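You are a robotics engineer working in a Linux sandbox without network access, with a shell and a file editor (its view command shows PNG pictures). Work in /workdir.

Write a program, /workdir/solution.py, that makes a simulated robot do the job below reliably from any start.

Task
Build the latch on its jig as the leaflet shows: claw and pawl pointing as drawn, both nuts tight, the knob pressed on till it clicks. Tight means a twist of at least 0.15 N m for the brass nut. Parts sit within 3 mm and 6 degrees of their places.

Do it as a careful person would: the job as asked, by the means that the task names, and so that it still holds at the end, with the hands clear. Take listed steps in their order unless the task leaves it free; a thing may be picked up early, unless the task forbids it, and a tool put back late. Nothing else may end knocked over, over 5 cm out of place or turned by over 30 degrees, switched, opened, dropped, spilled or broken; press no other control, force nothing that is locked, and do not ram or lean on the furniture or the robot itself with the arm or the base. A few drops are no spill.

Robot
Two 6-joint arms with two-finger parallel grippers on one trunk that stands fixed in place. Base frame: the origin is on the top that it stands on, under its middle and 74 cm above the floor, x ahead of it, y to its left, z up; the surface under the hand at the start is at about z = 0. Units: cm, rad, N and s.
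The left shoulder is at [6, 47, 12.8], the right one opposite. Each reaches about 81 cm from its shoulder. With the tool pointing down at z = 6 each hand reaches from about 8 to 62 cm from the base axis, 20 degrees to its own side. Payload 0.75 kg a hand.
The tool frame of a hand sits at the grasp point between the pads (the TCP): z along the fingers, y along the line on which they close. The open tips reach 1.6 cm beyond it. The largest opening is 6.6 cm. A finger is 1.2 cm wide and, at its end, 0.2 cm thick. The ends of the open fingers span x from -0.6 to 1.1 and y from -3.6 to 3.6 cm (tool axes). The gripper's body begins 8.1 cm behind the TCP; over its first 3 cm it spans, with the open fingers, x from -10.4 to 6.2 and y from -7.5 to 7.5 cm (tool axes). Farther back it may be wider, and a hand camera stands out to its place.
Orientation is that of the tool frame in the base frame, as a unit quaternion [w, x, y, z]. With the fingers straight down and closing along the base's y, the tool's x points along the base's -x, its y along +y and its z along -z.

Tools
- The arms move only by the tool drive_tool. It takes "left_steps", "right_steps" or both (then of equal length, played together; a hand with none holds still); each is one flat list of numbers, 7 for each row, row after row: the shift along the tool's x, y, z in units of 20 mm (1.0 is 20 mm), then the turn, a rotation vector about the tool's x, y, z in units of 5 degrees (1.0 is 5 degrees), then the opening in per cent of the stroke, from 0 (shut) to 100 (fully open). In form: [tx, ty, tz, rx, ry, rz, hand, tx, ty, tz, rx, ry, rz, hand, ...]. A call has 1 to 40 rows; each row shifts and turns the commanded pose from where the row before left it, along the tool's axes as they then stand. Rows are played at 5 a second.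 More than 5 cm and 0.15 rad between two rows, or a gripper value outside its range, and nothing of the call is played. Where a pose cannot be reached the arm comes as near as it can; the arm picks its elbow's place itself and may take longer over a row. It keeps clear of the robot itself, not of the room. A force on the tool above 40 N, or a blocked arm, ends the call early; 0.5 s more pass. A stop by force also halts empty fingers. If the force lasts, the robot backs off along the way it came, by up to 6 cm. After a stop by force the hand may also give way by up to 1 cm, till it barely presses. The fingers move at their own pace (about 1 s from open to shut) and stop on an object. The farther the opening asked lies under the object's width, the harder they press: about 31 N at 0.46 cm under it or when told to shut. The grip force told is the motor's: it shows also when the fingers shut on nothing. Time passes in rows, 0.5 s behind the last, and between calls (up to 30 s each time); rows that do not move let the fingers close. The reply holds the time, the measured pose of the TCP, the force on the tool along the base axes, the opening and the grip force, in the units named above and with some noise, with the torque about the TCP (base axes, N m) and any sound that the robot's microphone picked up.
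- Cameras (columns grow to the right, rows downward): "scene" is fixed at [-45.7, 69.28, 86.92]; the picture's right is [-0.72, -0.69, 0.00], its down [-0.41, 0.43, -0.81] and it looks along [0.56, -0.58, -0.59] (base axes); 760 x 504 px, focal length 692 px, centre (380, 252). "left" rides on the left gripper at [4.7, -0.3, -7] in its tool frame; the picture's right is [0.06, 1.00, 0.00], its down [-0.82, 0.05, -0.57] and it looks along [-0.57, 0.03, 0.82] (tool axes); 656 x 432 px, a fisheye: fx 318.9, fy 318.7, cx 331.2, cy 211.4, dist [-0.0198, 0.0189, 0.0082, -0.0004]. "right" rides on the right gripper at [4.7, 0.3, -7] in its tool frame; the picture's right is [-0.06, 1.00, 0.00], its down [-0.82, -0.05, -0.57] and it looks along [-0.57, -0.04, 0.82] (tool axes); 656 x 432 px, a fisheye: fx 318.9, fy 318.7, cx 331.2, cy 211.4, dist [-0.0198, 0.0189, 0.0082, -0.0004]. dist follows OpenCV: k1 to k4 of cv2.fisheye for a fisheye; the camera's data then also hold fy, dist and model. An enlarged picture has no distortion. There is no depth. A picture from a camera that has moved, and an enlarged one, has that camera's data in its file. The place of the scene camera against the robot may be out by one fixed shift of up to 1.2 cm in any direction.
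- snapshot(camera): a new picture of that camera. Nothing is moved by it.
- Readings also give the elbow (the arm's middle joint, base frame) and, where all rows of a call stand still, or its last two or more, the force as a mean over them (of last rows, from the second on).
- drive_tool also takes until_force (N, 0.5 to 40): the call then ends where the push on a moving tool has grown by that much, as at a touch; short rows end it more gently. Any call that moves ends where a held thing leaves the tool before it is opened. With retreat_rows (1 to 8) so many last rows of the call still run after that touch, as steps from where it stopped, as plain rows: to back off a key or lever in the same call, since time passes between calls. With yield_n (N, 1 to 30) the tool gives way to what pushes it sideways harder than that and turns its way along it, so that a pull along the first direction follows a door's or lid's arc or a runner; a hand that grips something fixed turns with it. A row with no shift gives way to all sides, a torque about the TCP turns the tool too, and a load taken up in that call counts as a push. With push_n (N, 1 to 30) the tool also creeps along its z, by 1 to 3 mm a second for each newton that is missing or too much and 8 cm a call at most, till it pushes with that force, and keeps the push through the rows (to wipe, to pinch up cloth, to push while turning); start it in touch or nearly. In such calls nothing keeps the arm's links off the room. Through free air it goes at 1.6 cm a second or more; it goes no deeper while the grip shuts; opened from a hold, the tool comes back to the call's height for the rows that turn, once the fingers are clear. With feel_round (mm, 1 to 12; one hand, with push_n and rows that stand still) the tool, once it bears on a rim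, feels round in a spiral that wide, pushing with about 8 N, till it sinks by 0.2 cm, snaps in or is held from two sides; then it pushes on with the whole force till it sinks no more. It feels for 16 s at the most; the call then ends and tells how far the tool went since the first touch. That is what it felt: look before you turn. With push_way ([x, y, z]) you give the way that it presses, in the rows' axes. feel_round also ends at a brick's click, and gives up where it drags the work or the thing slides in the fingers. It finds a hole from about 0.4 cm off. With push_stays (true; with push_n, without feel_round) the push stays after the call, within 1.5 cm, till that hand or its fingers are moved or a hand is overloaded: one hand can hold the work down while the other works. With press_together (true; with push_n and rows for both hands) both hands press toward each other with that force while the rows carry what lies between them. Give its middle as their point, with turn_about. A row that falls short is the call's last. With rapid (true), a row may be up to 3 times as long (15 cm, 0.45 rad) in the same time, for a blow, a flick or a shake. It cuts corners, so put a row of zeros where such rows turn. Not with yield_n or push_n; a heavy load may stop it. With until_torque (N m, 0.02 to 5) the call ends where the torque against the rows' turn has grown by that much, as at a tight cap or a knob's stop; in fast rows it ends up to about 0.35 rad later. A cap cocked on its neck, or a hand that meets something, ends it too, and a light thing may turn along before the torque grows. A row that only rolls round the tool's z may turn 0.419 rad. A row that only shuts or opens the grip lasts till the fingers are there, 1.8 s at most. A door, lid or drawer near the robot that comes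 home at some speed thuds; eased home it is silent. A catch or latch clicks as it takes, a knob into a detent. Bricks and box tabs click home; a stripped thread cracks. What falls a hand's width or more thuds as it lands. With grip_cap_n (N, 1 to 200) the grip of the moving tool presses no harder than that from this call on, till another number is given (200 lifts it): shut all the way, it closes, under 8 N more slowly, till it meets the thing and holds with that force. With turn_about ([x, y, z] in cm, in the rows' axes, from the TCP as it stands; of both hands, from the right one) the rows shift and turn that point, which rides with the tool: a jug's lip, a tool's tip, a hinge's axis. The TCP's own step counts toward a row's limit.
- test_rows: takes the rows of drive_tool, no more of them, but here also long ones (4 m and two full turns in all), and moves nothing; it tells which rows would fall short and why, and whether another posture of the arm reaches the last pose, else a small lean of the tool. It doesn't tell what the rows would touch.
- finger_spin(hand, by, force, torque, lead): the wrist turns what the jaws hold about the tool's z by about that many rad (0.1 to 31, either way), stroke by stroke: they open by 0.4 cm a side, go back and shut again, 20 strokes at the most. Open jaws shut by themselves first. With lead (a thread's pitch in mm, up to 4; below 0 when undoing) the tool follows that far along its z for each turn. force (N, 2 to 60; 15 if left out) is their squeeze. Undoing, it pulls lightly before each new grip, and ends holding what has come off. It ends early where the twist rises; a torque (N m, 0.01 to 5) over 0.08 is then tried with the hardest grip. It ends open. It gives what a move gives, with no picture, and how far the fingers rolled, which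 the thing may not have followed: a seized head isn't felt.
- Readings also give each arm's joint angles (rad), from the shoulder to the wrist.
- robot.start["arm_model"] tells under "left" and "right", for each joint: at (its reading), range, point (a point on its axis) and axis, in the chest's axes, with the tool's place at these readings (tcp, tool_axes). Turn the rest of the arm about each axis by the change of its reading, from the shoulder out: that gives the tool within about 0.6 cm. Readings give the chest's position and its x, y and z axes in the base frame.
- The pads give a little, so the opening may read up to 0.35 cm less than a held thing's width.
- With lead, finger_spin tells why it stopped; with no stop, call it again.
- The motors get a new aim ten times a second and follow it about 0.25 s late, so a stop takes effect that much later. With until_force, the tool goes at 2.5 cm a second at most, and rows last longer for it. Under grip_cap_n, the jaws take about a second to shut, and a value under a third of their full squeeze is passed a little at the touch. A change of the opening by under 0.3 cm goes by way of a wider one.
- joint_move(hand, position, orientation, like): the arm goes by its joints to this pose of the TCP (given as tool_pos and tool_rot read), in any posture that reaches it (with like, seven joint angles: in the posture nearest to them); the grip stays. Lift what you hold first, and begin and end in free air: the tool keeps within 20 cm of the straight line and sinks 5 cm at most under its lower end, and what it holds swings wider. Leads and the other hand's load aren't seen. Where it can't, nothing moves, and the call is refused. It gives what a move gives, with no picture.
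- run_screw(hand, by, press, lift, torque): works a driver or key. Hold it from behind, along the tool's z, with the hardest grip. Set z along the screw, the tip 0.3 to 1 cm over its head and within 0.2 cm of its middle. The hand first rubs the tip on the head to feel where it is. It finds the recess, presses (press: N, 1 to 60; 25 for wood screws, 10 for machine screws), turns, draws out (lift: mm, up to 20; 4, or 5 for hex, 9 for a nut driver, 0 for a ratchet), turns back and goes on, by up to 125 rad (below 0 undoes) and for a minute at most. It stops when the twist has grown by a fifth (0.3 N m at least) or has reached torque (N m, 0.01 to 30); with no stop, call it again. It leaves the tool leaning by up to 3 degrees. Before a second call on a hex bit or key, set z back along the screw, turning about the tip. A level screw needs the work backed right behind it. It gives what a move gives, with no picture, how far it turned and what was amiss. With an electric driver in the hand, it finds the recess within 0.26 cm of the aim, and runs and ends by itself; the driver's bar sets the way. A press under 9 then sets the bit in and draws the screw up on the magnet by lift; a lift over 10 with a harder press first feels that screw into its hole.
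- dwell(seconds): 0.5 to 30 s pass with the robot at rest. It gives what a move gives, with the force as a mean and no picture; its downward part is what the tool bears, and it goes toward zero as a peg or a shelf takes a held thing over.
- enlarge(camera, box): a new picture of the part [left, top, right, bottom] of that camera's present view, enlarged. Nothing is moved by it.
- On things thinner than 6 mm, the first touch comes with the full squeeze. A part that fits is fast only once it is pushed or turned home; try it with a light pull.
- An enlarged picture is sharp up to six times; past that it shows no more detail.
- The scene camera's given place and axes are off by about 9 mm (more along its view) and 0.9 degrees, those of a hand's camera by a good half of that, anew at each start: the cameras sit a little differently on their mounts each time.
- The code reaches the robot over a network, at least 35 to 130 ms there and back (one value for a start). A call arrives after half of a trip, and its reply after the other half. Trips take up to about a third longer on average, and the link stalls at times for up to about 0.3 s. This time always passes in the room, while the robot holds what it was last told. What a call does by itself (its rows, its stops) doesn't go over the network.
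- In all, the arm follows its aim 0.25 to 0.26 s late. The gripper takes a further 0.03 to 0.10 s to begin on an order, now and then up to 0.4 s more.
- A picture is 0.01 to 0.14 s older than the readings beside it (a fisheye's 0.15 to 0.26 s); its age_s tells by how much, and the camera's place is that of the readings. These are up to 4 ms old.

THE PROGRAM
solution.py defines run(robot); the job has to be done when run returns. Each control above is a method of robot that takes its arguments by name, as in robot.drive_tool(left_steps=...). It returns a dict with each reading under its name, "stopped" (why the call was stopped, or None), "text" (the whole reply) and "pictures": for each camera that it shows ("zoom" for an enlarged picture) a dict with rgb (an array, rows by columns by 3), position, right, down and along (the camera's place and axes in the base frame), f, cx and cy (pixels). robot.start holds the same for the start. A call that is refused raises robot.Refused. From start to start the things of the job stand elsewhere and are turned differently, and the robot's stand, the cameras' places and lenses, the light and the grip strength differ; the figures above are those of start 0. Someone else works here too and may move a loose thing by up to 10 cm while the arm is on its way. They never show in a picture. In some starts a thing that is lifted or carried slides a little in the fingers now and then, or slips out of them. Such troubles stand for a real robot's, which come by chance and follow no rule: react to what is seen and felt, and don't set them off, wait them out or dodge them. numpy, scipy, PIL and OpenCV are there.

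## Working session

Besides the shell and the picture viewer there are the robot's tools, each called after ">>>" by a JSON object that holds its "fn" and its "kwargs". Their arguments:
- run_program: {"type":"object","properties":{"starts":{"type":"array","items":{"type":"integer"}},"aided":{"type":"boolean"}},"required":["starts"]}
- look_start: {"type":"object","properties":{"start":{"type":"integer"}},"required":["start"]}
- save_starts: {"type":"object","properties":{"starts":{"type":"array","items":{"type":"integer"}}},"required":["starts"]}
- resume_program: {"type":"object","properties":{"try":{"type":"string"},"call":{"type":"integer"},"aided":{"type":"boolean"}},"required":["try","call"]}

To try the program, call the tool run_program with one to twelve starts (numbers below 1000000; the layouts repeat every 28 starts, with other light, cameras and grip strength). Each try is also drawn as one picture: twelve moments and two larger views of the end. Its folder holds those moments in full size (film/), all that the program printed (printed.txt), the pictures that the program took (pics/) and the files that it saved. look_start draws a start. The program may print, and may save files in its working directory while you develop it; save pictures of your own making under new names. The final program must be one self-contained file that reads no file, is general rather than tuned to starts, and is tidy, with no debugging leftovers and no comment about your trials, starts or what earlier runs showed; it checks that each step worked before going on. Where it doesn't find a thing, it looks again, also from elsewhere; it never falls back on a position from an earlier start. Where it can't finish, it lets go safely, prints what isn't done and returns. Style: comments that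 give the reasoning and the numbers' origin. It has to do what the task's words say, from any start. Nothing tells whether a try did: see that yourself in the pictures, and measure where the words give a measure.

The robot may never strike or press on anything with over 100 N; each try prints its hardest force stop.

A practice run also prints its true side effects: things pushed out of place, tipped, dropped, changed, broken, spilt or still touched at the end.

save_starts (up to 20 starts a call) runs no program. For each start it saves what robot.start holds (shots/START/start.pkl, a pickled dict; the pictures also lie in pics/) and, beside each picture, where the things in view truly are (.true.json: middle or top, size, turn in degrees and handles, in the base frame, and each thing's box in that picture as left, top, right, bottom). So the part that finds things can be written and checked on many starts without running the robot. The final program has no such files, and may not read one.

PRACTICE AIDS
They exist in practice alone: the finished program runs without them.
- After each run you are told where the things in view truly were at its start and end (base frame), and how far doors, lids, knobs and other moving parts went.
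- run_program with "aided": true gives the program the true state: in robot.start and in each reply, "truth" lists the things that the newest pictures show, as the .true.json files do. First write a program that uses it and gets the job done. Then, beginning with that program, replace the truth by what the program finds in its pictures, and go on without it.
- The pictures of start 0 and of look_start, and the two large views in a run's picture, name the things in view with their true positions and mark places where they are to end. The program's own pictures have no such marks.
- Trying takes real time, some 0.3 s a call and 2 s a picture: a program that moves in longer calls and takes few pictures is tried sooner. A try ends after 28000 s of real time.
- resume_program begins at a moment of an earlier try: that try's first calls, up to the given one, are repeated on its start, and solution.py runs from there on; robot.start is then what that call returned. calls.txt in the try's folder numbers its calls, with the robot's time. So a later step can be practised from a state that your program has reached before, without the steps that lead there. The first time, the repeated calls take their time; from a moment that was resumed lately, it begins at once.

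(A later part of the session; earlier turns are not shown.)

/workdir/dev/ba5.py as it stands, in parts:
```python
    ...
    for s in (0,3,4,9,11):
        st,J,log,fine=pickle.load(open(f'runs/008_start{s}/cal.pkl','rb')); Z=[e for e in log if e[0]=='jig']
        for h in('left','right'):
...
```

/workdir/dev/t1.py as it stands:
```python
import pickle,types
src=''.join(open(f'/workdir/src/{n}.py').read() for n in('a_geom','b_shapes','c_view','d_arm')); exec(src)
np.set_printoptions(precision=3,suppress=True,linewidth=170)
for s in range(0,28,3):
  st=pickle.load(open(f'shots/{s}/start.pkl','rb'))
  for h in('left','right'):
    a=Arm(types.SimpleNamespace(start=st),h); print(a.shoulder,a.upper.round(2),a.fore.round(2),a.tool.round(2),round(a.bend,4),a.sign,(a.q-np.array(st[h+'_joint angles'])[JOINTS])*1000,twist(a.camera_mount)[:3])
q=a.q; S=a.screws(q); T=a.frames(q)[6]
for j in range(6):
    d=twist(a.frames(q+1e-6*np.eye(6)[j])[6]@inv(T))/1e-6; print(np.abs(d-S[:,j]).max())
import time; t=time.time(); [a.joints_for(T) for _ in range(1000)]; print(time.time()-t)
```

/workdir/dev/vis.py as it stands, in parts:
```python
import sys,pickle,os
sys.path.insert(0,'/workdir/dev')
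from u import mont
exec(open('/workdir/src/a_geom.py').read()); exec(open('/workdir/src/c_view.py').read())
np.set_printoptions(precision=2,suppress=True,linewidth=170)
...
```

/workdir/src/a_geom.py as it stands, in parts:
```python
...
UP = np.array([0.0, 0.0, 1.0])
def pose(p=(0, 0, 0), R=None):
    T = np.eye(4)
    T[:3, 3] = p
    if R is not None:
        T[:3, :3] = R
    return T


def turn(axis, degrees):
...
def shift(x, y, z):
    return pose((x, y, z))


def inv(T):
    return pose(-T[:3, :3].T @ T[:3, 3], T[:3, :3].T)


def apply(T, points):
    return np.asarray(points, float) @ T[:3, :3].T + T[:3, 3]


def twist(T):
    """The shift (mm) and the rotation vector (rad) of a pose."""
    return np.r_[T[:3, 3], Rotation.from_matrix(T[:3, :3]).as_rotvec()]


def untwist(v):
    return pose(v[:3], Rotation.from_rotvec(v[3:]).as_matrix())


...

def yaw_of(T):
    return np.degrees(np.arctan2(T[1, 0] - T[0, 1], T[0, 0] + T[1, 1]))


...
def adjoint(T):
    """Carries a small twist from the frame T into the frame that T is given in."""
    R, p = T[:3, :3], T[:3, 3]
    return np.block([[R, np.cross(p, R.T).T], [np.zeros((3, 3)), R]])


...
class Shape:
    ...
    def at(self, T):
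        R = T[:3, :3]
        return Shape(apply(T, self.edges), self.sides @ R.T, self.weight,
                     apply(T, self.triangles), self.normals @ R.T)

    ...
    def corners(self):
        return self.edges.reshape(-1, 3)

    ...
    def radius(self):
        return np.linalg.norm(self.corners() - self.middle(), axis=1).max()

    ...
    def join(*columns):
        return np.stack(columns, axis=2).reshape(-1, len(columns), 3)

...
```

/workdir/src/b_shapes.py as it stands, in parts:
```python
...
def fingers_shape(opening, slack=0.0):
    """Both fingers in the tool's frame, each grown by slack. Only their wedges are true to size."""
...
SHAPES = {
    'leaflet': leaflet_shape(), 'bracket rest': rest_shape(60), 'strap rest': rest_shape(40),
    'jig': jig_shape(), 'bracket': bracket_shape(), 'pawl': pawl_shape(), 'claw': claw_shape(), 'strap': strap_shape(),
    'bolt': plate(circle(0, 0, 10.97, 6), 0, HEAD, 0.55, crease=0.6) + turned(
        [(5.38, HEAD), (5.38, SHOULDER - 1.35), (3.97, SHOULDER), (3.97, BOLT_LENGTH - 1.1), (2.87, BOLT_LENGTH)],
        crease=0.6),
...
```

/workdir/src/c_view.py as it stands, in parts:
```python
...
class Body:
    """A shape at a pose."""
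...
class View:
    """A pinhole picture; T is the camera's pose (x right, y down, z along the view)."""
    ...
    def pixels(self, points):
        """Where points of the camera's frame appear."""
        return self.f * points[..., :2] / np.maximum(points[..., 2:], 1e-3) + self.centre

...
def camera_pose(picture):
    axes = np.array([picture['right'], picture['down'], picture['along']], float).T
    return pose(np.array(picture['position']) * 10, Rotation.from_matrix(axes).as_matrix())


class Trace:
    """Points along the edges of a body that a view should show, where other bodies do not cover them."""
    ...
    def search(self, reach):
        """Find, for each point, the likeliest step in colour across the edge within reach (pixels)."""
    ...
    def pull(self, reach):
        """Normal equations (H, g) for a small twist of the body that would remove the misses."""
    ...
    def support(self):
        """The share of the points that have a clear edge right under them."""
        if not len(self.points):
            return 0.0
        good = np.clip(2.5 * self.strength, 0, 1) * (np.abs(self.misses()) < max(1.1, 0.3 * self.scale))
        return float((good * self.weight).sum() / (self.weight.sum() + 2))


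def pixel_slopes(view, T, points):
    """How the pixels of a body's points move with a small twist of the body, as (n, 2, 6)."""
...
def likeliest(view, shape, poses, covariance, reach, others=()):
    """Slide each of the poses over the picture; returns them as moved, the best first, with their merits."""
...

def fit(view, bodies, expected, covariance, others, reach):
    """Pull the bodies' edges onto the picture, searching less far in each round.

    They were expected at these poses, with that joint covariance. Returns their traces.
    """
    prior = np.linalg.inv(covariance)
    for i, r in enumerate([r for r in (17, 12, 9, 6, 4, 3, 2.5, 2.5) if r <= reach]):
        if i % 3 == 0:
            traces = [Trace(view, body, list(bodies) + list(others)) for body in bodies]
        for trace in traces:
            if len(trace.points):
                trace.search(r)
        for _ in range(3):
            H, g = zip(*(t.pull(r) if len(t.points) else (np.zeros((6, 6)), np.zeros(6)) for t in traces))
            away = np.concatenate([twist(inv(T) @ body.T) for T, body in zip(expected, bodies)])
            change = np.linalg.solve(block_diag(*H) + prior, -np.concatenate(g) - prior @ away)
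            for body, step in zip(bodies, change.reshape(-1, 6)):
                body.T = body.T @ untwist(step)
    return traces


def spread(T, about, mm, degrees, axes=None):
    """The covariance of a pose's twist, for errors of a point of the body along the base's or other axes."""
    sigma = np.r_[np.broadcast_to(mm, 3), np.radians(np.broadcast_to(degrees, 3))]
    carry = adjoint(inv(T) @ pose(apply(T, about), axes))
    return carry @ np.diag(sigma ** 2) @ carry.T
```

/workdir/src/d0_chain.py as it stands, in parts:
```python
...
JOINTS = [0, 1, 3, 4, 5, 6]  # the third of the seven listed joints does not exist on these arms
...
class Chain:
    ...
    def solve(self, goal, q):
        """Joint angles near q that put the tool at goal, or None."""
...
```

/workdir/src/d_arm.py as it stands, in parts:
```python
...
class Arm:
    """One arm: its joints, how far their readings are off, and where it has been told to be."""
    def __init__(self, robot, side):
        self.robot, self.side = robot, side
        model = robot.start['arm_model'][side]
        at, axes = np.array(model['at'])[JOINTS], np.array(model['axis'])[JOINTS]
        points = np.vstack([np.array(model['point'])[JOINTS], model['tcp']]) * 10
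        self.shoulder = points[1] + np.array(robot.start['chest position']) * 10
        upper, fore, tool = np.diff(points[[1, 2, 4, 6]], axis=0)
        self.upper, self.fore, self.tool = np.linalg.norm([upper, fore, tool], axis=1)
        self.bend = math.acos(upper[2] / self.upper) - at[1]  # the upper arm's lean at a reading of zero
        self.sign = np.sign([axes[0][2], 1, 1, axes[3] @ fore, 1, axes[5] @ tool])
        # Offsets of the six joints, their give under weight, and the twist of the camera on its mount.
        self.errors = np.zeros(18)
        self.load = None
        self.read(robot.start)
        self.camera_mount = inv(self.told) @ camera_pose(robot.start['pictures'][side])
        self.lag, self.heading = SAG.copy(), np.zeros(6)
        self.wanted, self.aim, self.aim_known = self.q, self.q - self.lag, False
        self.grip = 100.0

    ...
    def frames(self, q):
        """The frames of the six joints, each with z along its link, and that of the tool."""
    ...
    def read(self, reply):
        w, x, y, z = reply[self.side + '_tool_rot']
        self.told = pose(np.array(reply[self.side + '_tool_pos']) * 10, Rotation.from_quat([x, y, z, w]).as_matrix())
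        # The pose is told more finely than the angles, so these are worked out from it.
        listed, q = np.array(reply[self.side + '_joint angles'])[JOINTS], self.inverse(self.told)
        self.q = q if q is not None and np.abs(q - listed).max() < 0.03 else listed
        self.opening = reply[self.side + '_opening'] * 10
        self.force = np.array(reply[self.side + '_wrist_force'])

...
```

```bash
cd /workdir; rm src/d0_chain.py
python3 - <<'E'
import re
p='src/a_geom.py'; s=open(p).read()
s=s.replace('''def yaw_of(T):''','''def cross(a, b):
    a, b = np.asarray(a), np.asarray(b)
    return a[..., [1, 2, 0]] * b[..., [2, 0, 1]] - a[..., [2, 0, 1]] * b[..., [1, 2, 0]]


def yaw_of(T):''').replace('np.cross(','cross(')
open(p,'w').write(s)
p='src/d_arm.py'; s=open(p).read()
s=s.replace('np.cross(','cross(')
s=s.replace("self.bend = math.acos(upper[2] / self.upper) - at[1]  # the upper arm's lean at a reading of zero","self.bend = math.atan2(upper @ cross(axes[1], UP), upper[2]) - at[1]  # the upper arm's lean at zero")
open(p,'w').write(s)
p='src/c_view.py'; s=open(p).read()
s=s.replace('np.cross(','cross(')
i=s.index('def fit(view'); j=s.index('def spread(')
s=s[:i]+'''def fit(view, body, expected, covariance, others, reach):
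    """Pull the body's edges onto the picture, searching less far in each round; returns its trace.

    The body was expected at that pose, with that covariance.
    """
    prior = np.linalg.inv(covariance)
    for i, r in enumerate([r for r in (17, 12, 9, 6, 4, 3, 2.5, 2.5) if r <= reach]):
        if i % 3 == 0:
            trace = Trace(view, body, others)
        if not len(trace.points):
            break
        trace.search(r)
        for _ in range(3):
            H, g = trace.pull(r)
            body.T = body.T @ untwist(np.linalg.solve(H + prior, -g - prior @ twist(inv(expected) @ body.T)))
    return trace


def locate(view, shape, expected, covariance, others=()):
    """Fit a shape that is expected at about this pose. If that is vague, start from several guesses."""
    points = np.vstack([shape.middle(), shape.corners()[::len(shape.corners()) // 30 + 1]])
    G = pixel_slopes(view, expected, points)
    place, form = (math.sqrt(np.einsum('nij,jk,nik->n', g, covariance, g).max()) for g in (G[:1], G - G[0]))
    if place + form < 3.5:
        return fit(view, Body(shape, expected), expected, covariance, others, max(4, 2.6 * (place + form)))
    # Sliding covers the place in the picture; the guesses cover what is left, in steps of a few pixels.
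    gain = covariance @ G[0].T @ np.linalg.inv(G[0] @ covariance @ G[0].T + np.eye(2))
    draws = np.random.default_rng(0).standard_normal((int(min(form ** 1.5, 60)), 6))
    draws = 1.2 * draws @ np.linalg.cholesky(covariance).T @ (np.eye(6) - gain @ G[0]).T
    guesses = [expected] + [expected @ untwist(draw) for draw in draws]
    traces = [fit(view, Body(shape, T), expected, covariance, others, 9)
              for _, T in likeliest(view, shape, guesses, covariance, min(3 * place + 4, 200), others)[:3]]
    return max(traces, key=lambda trace: trace.support() - 0.005 * surprise(expected, trace.body.T, covariance))


def surprise(expected, found, covariance):
    """The squared distance of two poses, in standard deviations."""
    away = twist(inv(expected) @ found)
    return away @ np.linalg.solve(covariance, away)


'''+s[j:]
open(p,'w').write(s)
E
cat > src/e_filter.py <<'E'


# ----------------------------------------------------------------------------------------------
# What is known. The joints' readings are off by degrees, but steadily so: one Kalman filter holds
# these errors together with the poses of all things, and every picture improves them all.
# ----------------------------------------------------------------------------------------------
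# Spread of the joints' offsets (rad), of their give (rad per N m) and of a camera on its mount.
ARM_ERRORS = np.r_[np.radians([0.6, 0.7, 0.7, 2.5, 2.0, 2.0]), 1e-6, 0.002, 0.002, 0.002, 0.002, 1e-6,
                   [6.0] * 3, [0.008] * 3]
ARM_DRIFT = np.r_[np.radians([0.03, 0.03, 0.03, 0.1, 0.1, 0.1]), np.zeros(12)]  # from one posture to a far one


class Thing:
    """`local` is its pose on its holder: a hand, another thing, or None for the table."""

    def __init__(self, kind, shape=None):
        self.kind, self.shape = kind, shape or SHAPES[kind]
        self.holder, self.local = None, np.eye(4)

    @property
    def T(self):
        return self.holder.T @ self.local if self.holder else self.local

    def middle(self):
        return apply(self.T, self.shape.middle())

    def nudge(self, change):
        self.local = self.local @ untwist(change)


class Filter:
    def __init__(self, arms):
        self.rows, self.P = {}, np.zeros((0, 0))
        self.last_seen_from = {arm: arm.q for arm in arms}
        for arm in arms:
            self.reset(arm, np.diag(ARM_ERRORS ** 2))

    def reset(self, entry, covariance):
        if entry not in self.rows:
            self.rows[entry] = slice(len(self.P), len(self.P) + len(covariance))
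            self.P = block_diag(self.P, covariance)
        rows = self.rows[entry]
        self.P[rows], self.P[:, rows] = 0, 0
        self.P[rows, rows] = covariance

    def put(self, thing, holder, local, mm, degrees):
        """Say anew where a thing is on its holder, and how well that is known along the holder's axes."""
        thing.holder, thing.local = holder, local
        self.reset(thing, spread(local, thing.shape.middle(), mm, degrees))

    def loosen(self, thing, mm, degrees, about=None):
        """The thing may have moved on its holder by this much, turning about that point of it."""
        rows = self.rows[thing]
        self.P[rows, rows] += spread(thing.local, thing.shape.middle() if about is None else about, mm, degrees)

    def drift(self, arm, amount):
        rows = self.rows[arm]
        self.P[rows, rows] += np.diag(ARM_DRIFT ** 2) * amount

    def slopes(self, entry):
        """The twist, in the base frame, of a thing or a tool for a unit change of each unknown."""
        J = np.zeros((6, len(self.P)))
        while isinstance(entry, Thing):
            J[:, self.rows[entry]] = adjoint(entry.T)
            entry = entry.holder
        if entry:
            J[:, self.rows[entry]] = np.c_[entry.slopes(), np.zeros((6, 6))]
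        return J

    def hand_over(self, thing, holder):
        """The thing stays where it is but goes with another holder from now on."""
        T, F = thing.T, np.eye(len(self.P))
        F[self.rows[thing]] = adjoint(inv(T)) @ (self.slopes(thing) - self.slopes(holder))
        self.P = F @ self.P @ F.T
        thing.holder, thing.local = holder, inv(holder.T) @ T if holder else T

    def doubt(self, thing, against):
        """The spread (mm) of the thing's middle against another thing or a hand, in its worst direction."""
        J = (adjoint(inv(pose(thing.middle()))) @ (self.slopes(thing) - self.slopes(against)))[:3]
        return math.sqrt(np.linalg.eigvalsh(J @ self.P @ J.T)[-1])

    def begin_view(self, arm, picture):
        self.drift(arm, min(np.abs(arm.q - self.last_seen_from[arm]).sum(), 1.0))
        self.last_seen_from[arm] = arm.q
        view = View(picture)
        view.T = arm.camera(view.told)
        return view

    def expect(self, arm, view, thing):
        """How the thing's pose in the picture depends on the unknowns, and how uncertain it is."""
        camera = self.slopes(arm)
        camera[:, self.rows[arm].stop - 6:self.rows[arm].stop] = adjoint(view.T)
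        J = adjoint(inv(thing.T)) @ (self.slopes(thing) - camera)
        # The readings are steady to 0.1 mm. A shape's size is good to as much, which tells on its distance.
        ray = thing.middle() - view.T[:3, 3]
        axes = Rotation.align_vectors([ray], [UP])[0].as_matrix()
        along = 0.1 + 0.1 * np.linalg.norm(ray) / thing.shape.radius()
        return J, J @ self.P @ J.T + spread(thing.T, thing.shape.middle(), (0.1, 0.1, along), 0.15, axes)

    def observe(self, arm, view, thing, others=(), least=0.55):
        """Find the thing in the picture. If enough of its edges are there, learn from it and say True."""
        others = [other for other in others if other is not thing]
        J, S = self.expect(arm, view, thing)
        trace = locate(view, thing.shape, thing.T, S, others)
        if trace.support() < least or trace.shown < 0.12 or surprise(thing.T, trace.body.T, S) > 40:
            return False
        # The slopes hold for small changes only, so after a first step the fit is made again from there.
        seen = inv(view.T) @ trace.body.T
        self.correct(self.P @ J.T @ np.linalg.solve(S, twist(inv(thing.T) @ trace.body.T)), arm, view)
        step = twist(inv(thing.T) @ view.T @ seen)
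        if np.linalg.norm(step[:3]) > 0.5:
            J, S = self.expect(arm, view, thing)
            trace = fit(view, Body(thing.shape, view.T @ seen), thing.T, S, others, 4)
            self.correct(self.P @ J.T @ np.linalg.solve(S, twist(inv(thing.T) @ trace.body.T)), arm, view)
            seen = inv(view.T) @ trace.body.T
        trace.body.T = view.T @ seen
        H, PJ = trace.pull(2.5)[0], self.P @ J.T
        self.P -= PJ @ np.linalg.solve(np.eye(6) + H @ S, H) @ PJ.T
        self.P = (self.P + self.P.T) / 2
        return True

    def correct(self, change, arm, view):
        for entry, rows in self.rows.items():
            entry.nudge(change[rows])
        view.T = arm.camera(view.told)
E
cat > dev/t2.py <<'E'
import pickle,types,sys,time
sys.path.insert(0,'/workdir/dev'); from u import mont
src=''.join(open(f'/workdir/src/{n}.py').read() for n in('a_geom','b_shapes','c_view','d_arm','e_filter')); exec(src)
np.set_printoptions(precision=2,suppress=True,linewidth=170)
_loc=locate; last={}
def locate(view,shape,expected,cov,others=()):
    t=_loc(view,shape,expected,cov,others); d=twist(inv(expected)@t.body.T); last.update(sup=t.support(),sur=surprise(expected,t.body.T,cov),d=d,shown=t.shown); return t
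for s in map(int,sys.argv[1:]):
    st,J,log,fine=pickle.load(open(f'runs/008_start{s}/cal.pkl','rb'))
    st=pickle.load(open(f'shots/{s}/start.pkl','rb'))
    A={h:Arm(types.SimpleNamespace(start=st),h) for h in('left','right')}; F=Filter(list(A.values()))
    jig=Thing('jig'); F.put(jig,None,shift(*J[:2,3],0)@turn('z',-90),(25,25,.3),(.1,.1,4))
    fing={}
    for h in A:
        fing[h]=Thing('fingers',fingers_shape(66)); F.put(fing[h],A[h],np.eye(4),.3,.3)
    order=[e for e in log if e[0]=='fing' and e[3][e[1]+'_opening']>6]+[e for e in log if e[0] in('find','jig')]
    for tag,h,z,r in order:
        a=A[h]; a.read(r); t=time.time(); v=F.begin_view(a,z)
        if tag=='fing':
            fing[h].shape=fingers_shape(a.opening); ok=F.observe(a,v,fing[h])
        else: ok=F.observe(a,v,jig,[Body(fingers_shape(a.opening,1),a.T)])
        print(s,tag,h,ok,'sup %.2f sur %.1f shown %.2f'%(last['sup'],last['sur'],last['shown']),last['d'][:3],np.degrees(last['d'][3:]),'doubt %.2f'%F.doubt(jig,a),'t %.2f'%(time.time()-t))
    for h,a in A.items(): print(np.degrees(a.errors[:6]),a.errors[6:12]*1000,a.errors[12:15],np.degrees(a.errors[15:]))
    print(jig.T[:3,3],yaw_of(jig.T))
E
python3 dev/t1.py | cut -c1-150 | sed -n '1,4p;19,30p'; python3 dev/t2.py 0 3
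```

```text
[ 60. 470. 128.] 305.86 300.07 199.83 0.1959 [-1.  1.  1. -1.  1. -1.] [-0.039 -1.073  1.725 -1.631 -2.013  1.605] [ 47.454  -2.797 -70.667]
[  60. -470.  128.] 305.85 299.98 199.72 0.1958 [1. 1. 1. 1. 1. 1.] [ 0.189  0.409 -0.235  1.334 -1.231 -1.628] [ 47.142   3.259 -71.06 ]
[ 60.  469.9 127.9] 305.88 300.04 199.83 0.1958 [-1.  1.  1. -1.  1. -1.] [-0.24   0.013  0.022  0.82   1.552 -0.373] [ 47.587  -2.894 -70.473]
[  60.  -470.1  127.9] 305.9 300.06 199.71 0.1959 [1. 1. 1. 1. 1. 1.] [ 0.196 -0.432  1.229  0.573 -1.106 -0.982] [ 47.003   3.151 -70.74 ]
[ 60.  469.9 128. ] 305.88 300.01 199.73 0.1957 [-1.  1.  1. -1.  1. -1.] [ 1.17  -2.53   3.639 -0.018 -2.628  0.165] [ 47.143  -3.054 -70.281]
[  60.  -470.1  128. ] 305.89 299.95 199.82 0.1961 [1. 1. 1. 1. 1. 1.] [ 1.286 -0.759  0.139  0.009 -1.371  0.287] [ 47.144   2.768 -70.557]
0.00023500973838963546
7.02450149390188e-05
0.0002164469674994507
0.00022173434228989208
0.00022674550461943
0.0001747568866221627
0.565269947052002
0 fing left True sup 0.91 sur 1.6 shown 0.72 [ 0.71 -0.04  1.87] [ 0.14 -0.39 -0.53] doubt 27.58 t 0.63
0 fing right True sup 0.77 sur 2.0 shown 0.75 [1.34 2.64 7.03] [0.15 0.1  0.31] doubt 31.60 t 0.53
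0 find left True sup 0.76 sur 0.3 shown 0.53 [-2.13 -1.55  2.66] [ 0.89 -0.1   1.47] doubt 1.73 t 0.70
0 jig left True sup 0.84 sur 0.8 shown 0.91 [-0.37 -1.48 -0.05] [-0.13 -0.64 -0.02] doubt 0.70 t 0.38
0 jig left True sup 0.80 sur 0.4 shown 0.94 [-0.11  0.38 -0.17] [-0.04  0.   -0.04] doubt 0.97 t 0.33
0 jig left True sup 0.82 sur 0.5 shown 0.95 [0.44 0.31 0.38] [ 0.05 -0.11  0.01] doubt 0.63 t 0.36
0 jig left True sup 0.78 sur 0.8 shown 0.89 [-0.46 -0.29 -0.05] [-0.19 -0.04  0.03] doubt 0.51 t 0.36
0 jig left True sup 0.83 sur 0.7 shown 0.96 [ 0.29 -0.34 -0.02] [-0.14 -0.15 -0.06] doubt 0.48 t 0.33
0 jig left True sup 0.84 sur 0.2 shown 0.90 [-0.32  0.15 -0.04] [0.01 0.02 0.03] doubt 0.48 t 0.33
0 jig left True sup 0.85 sur 0.3 shown 0.77 [0.13 0.19 0.04] [ 0.06 -0.09 -0.03] doubt 0.45 t 0.48
0 jig right True sup 0.90 sur 6.1 shown 0.86 [10.24  1.77 -3.68] [-2.26 -1.1  -0.82] doubt 0.84 t 0.82
0 jig right True sup 0.91 sur 1.0 shown 0.89 [ 0.08 -0.67 -0.67] [-0.2   0.02  0.12] doubt 1.30 t 0.37
0 jig right True sup 0.85 sur 3.7 shown 0.92 [0.03 1.86 0.62] [-0.04  0.05 -0.32] doubt 0.85 t 0.50
0 jig right True sup 0.92 sur 0.7 shown 0.86 [ 0.35 -0.59  0.14] [-0.06 -0.05  0.14] doubt 1.00 t 0.55
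0 jig right True sup 0.86 sur 2.3 shown 0.93 [-0.29  1.09  0.06] [ 0.37 -0.11  0.03] doubt 0.54 t 0.45
0 jig right True sup 0.91 sur 0.6 shown 0.87 [-0.19 -0.59 -0.05] [-0.04  0.08 -0.01] doubt 0.50 t 0.50
0 jig right True sup 0.81 sur 0.5 shown 0.92 [-0.34 -0.24  0.02] [ 0.03 -0.04  0.01] doubt 0.55 t 0.52
0 jig right True sup 0.90 sur 0.3 shown 0.85 [ 0.02 -0.3  -0.01] [ 0.   -0.03 -0.05] doubt 0.50 t 0.60
0 jig right True sup 0.85 sur 5.4 shown 0.90 [-0.12  1.8   0.88] [ 0.24 -0.04  0.07] doubt 0.45 t 0.58
0 jig right True sup 0.90 sur 1.0 shown 0.88 [-0.24 -0.57 -0.02] [-0.16  0.04 -0.13] doubt 0.44 t 0.57
0 jig right True sup 0.89 sur 0.4 shown 0.85 [ 0.11 -0.19 -0.02] [-0.02  0.07  0.06] doubt 0.45 t 0.58
0 jig right True sup 0.86 sur 0.3 shown 0.89 [-0.03 -0.22  0.03] [-0.01  0.02  0.07] doubt 0.42 t 0.51
[-0.6   0.02  0.    0.03  0.66 -1.04] [ 0.    0.27  0.27  0.37  0.46 -0.  ] [ 0.36  2.35 -1.23] [ 0.42 -0.24  0.31]
[ 1.22  0.26 -0.27 -1.41 -2.12 -0.04] [ 0.   -0.1  -0.18  2.2   0.9  -0.  ] [-2.65  5.35 -5.22] [-0.41  0.34  0.09]
[383.06 -69.39  -0.12] -89.12769170194616
3 fing left True sup 0.98 sur 2.6 shown 0.75 [-4.26 -4.61  3.43] [ 0.65 -0.09 -0.07] doubt 28.28 t 0.47
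3 fing right True sup 0.61 sur 2.6 shown 0.76 [ 0.22 -5.48  7.62] [ 0.07  0.22 -0.06] doubt 31.76 t 0.46
3 find left True sup 0.88 sur 0.3 shown 0.56 [-5.99 -4.12  3.92] [0.78 0.04 0.21] doubt 1.72 t 0.78
3 jig left True sup 0.86 sur 13.0 shown 0.90 [  1.55 -10.57   1.3 ] [ 1.35 -0.38 -1.3 ] doubt 0.80 t 0.74
3 jig left True sup 0.91 sur 1.3 shown 0.74 [-0.45  0.85 -0.44] [ 0.13 -0.06 -0.  ] doubt 0.54 t 0.53
3 jig right True sup 0.86 sur 6.1 shown 0.80 [-7.06 10.14  0.62] [ 0.73 -0.13  4.88] doubt 0.96 t 0.93
3 jig right True sup 0.91 sur 1.9 shown 0.89 [ 1.08  1.   -0.4 ] [ 0.07 -0.08 -0.14] doubt 1.42 t 0.40
3 jig right True sup 0.80 sur 3.4 shown 0.80 [-1.16  0.13 -0.96] [-0.19 -0.05  0.06] doubt 0.93 t 0.37
3 jig right True sup 0.93 sur 1.4 shown 0.86 [ 0.36 -0.44  0.76] [-0.03  0.08  0.08] doubt 1.11 t 0.38
3 jig right True sup 0.86 sur 1.2 shown 0.93 [ 0.28  0.86 -0.04] [ 0.07 -0.02  0.03] doubt 0.58 t 0.44
3 jig right True sup 0.94 sur 1.2 shown 0.76 [-0.06 -0.97 -0.22] [-0.14 -0.04 -0.01] doubt 0.51 t 0.51
3 jig right True sup 0.79 sur 1.7 shown 0.92 [-0.06 -0.16  0.08] [-0.28  0.01  0.16] doubt 0.56 t 0.36
3 jig right True sup 0.89 sur 1.2 shown 0.76 [-0.24  0.12  0.48] [-0.02 -0.05  0.03] doubt 0.49 t 0.47
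3 jig right True sup 0.84 sur 2.7 shown 0.88 [-0.15  0.94  0.09] [-0.04  0.01 -0.18] doubt 0.50 t 0.36
3 jig right True sup 0.88 sur 2.4 shown 0.89 [-0.21 -1.09  0.3 ] [-0.25 -0.04  0.18] doubt 0.44 t 0.39
3 jig right True sup 0.86 sur 1.1 shown 0.78 [-0.17  0.38 -0.03] [0.08 0.16 0.04] doubt 0.46 t 0.40
3 jig right True sup 0.83 sur 0.9 shown 0.80 [ 0.02  0.17 -0.3 ] [0.03 0.03 0.09] doubt 0.41 t 0.34
[-1.31 -0.04  0.18  2.51  0.91 -0.52] [0.   0.04 0.54 0.01 0.24 0.  ] [ 4.05 -1.09 -5.2 ] [0.19 0.55 0.42]
[-0.55 -0.46  0.34  1.22 -0.72  2.3 ] [ 0.    0.51  1.67  0.75 -0.2  -0.  ] [ 5.99  5.2  -6.16] [ 0.05 -0.24 -0.03]
[ 329.87 -122.46   -0.16] -89.63826625814211
```

```bash
cd /workdir; python3 dev/t2.py 4 9 11 | awk '{ if ($2=="jig" && $6>0.75 && $8<8) next; print }' ; cat > /tmp/q.py <<'E'
import pickle,types,sys
src=''.join(open(f'/workdir/src/{n}.py').read() for n in('a_geom','b_shapes','c_view','d_arm')); exec(src)
np.set_printoptions(precision=3,suppress=True,linewidth=170)
for s in (0,3,4):
    _,J,log,fine=pickle.load(open(f'runs/008_start{s}/cal.pkl','rb')); st=pickle.load(open(f'shots/{s}/start.pkl','rb'))
    for h in('left','right'):
        a=Arm(types.SimpleNamespace(start=st),h); M=[];N=[];L=[]
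        for tag,hh,z,r in log:
            if hh!=h: continue
            a.read(r); C=camera_pose(z); Tl=a.frames(np.array(r[h+'_joint angles'])[JOINTS])[6]
            M.append(twist(inv(a.camera_mount)@inv(a.told)@C)); N.append(twist(inv(a.camera_mount)@inv(pose(a.told[:3,3],Tl[:3,:3]))@C)); L.append(twist(inv(a.camera_mount)@inv(Tl)@C))
        k=np.array([1,1,1,57.3,57.3,57.3]); print(np.std(M,0)*k,np.std(N,0)*k,np.std(L,0)*k)
E
python3 /tmp/q.py
```

```text
4 fing left True sup 0.63 sur 1.9 shown 0.61 [ 1.31  0.22 -7.13] [-0.14  0.29  0.14] doubt 31.72 t 0.62
4 fing right True sup 0.97 sur 2.7 shown 0.74 [-0.34  2.43  3.31] [-0.12  0.11 -0.84] doubt 31.83 t 0.54
4 find left True sup 0.81 sur 1.1 shown 0.19 [-7.17 -2.05 -3.13] [ 0.05  1.61 -1.87] doubt 2.38 t 0.74
4 jig left True sup 0.88 sur 11.4 shown 0.94 [ 9.1  -5.71  0.65] [2.71 1.43 0.86] doubt 0.73 t 0.68
4 jig left True sup 0.87 sur 9.0 shown 0.77 [ 0.3  -1.9  -0.09] [ 0.16 -0.23 -0.05] doubt 0.50 t 0.45
4 jig left True sup 0.86 sur 8.0 shown 0.90 [-1.69  2.11 -0.94] [0.39 0.15 0.02] doubt 0.48 t 0.45
[-1.75 -0.05  0.53  4.58 -0.44 -0.76] [ 0.    0.42 -0.65 -3.59  0.34  0.  ] [ 0.02 -5.08  6.96] [-0.44 -0.03 -0.04]
[ 0.91  0.03 -0.09 -2.74 -0.56  0.45] [ 0.    0.25  0.34  1.54 -0.17 -0.  ] [-2.37  1.76 -3.14] [-0.01 -0.29  0.43]
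[381.35 -25.78   0.05] -89.69926355012004
9 fing left True sup 0.99 sur 2.1 shown 0.61 [ 6.14  3.98 -3.22] [-0.33 -0.12 -0.01] doubt 31.21 t 0.49
9 fing right True sup 0.98 sur 3.5 shown 0.80 [-1.74 -2.59  9.84] [-0.27  0.19 -0.23] doubt 31.31 t 0.46
9 find left True sup 0.96 sur 2.4 shown 1.00 [-1.35  0.78  2.96] [-2.62 -0.4   1.12] doubt 3.01 t 0.73
[ 1.07  0.22  0.   -3.44 -1.42 -1.25] [ 0.    0.77 -0.26 -1.86  1.08  0.  ] [-3.57  2.94  6.24] [ 0.17 -0.55 -0.3 ]
[-0.18  0.2  -0.67  1.32 -1.15  1.18] [ 0.   -0.24 -0.38  0.2   0.95  0.  ] [ 2.89  4.23 -9.14] [-0.08  0.04  0.19]
[283.72  29.23   0.08] -90.1372391707436
11 fing left True sup 0.97 sur 4.1 shown 0.53 [  4.33   3.24 -10.41] [-0.3   0.01  0.15] doubt 27.62 t 0.45
11 fing right True sup 0.98 sur 1.6 shown 0.75 [-3.19  3.57  3.  ] [-0.28  0.24 -0.33] doubt 31.89 t 0.56
11 find left True sup 0.82 sur 0.3 shown 0.78 [2.   2.25 7.01] [ 0.35 -1.16  0.26] doubt 1.34 t 0.81
11 jig left True sup 0.86 sur 11.3 shown 0.96 [-1.78 -2.27  0.2 ] [ 0.92  0.02 -0.1 ] doubt 0.58 t 0.42
[-0.88  0.5  -0.04  1.06  2.47 -0.52] [ 0.   -0.46 -0.66 -1.76  0.04  0.  ] [-2.99 -3.11 10.89] [ 0.03 -0.3  -0.3 ]
[-0.08  0.08  0.13  0.14  0.77 -1.2 ] [ 0.   -0.04  0.01  0.43 -0.3   0.  ] [-3.32 -1.18 -4.22] [-0.39 -0.26  0.05]
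[325.79 -72.76   0.07] -89.76634133265132
[0.195 0.174 0.169 0.086 0.06  0.051] [0.143 0.206 0.169 0.085 0.064 0.066] [0.452 0.316 0.499 0.085 0.064 0.066]
[0.18  0.277 0.182 0.064 0.05  0.052] [0.199 0.252 0.182 0.068 0.068 0.067] [0.228 0.315 0.365 0.068 0.068 0.067]
[0.114 0.171 0.091 0.026 0.034 0.043] [0.085 0.208 0.09  0.061 0.026 0.035] [0.227 0.186 0.197 0.061 0.026 0.035]
[0.206 0.283 0.146 0.044 0.039 0.028] [0.179 0.292 0.147 0.046 0.042 0.043] [0.253 0.34  0.245 0.046 0.042 0.043]
[0.267 0.12  0.176 0.056 0.047 0.04 ] [0.293 0.154 0.175 0.074 0.06  0.042] [0.35  0.375 0.2   0.074 0.06  0.042]
[0.164 0.192 0.2   0.075 0.085 0.053] [0.144 0.205 0.2   0.087 0.078 0.06 ] [0.369 0.366 0.338 0.087 0.078 0.06 ]
```

```bash
cd /workdir; python3 - <<'E'
import pickle,numpy as np
st=pickle.load(open('shots/0/start.pkl','rb'))
for h in('left','right'):
    m=st['arm_model'][h]; print(h,m['range'])
p=st['pictures']['left']; print({k:v for k,v in p.items() if k!='rgb'})
E
grep -n "enlarge" -r runs/002_start1/solution.py | head; sed -n 1,12p runs/002_start1/printed.txt | cut -c1-600; ls runs/00[4-7]*; cat runs/002_start1/pics/*zoom.json | head -c 1500
```

```text
left [[-3.05433, 3.05433], [-1.81514, 1.22173], [0.0, 0.0], [0.03491, 3.10669], [-3.05433, 3.05433], [-1.8326, 2.19911], [-3.05433, 3.05433]]
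right [[-3.05433, 3.05433], [-1.81514, 1.22173], [0.0, 0.0], [0.03491, 3.10669], [-3.05433, 3.05433], [-1.8326, 2.19911], [-3.05433, 3.05433]]
{'position': array([29.98,  6.18, 28.87]), 'right': array([-0.0578,  0.9983,  0.0123]), 'down': array([0.8212, 0.0405, 0.5692]), 'along': array([ 0.5677,  0.0431, -0.8221]), 'f': 318.9, 'cx': 331.2, 'cy': 211.4, 'fy': 318.7, 'dist': array([-0.0198,  0.0189,  0.0082, -0.0004]), 'model': 'fisheye', 'age_s': 0.187}
runs/004_start1:
calls.txt
film
film.png
pics
printed.txt
solution.py

runs/005_start1:
calls.txt
film
film.png
look1.pkl
pics
printed.txt
solution.py

runs/006_start1:
calls.txt
film
film.png
fr.pkl
pics
printed.txt
solution.py

runs/006_start2:
calls.txt
film
film.png
fr.pkl
pics
printed.txt
solution.py

runs/006_start3:
calls.txt
film
film.png
fr.pkl
pics
printed.txt
solution.py

runs/007_start1:
calls.txt
film
film.png
look2.pkl
pics
printed.txt
solution.pygrep: runs/002_start1/solution.py: No such file or directory
sed: can't read runs/002_start1/printed.txt: No such file or directory
cat: 'runs/002_start1/pics/*zoom.json': No such file or directory
```

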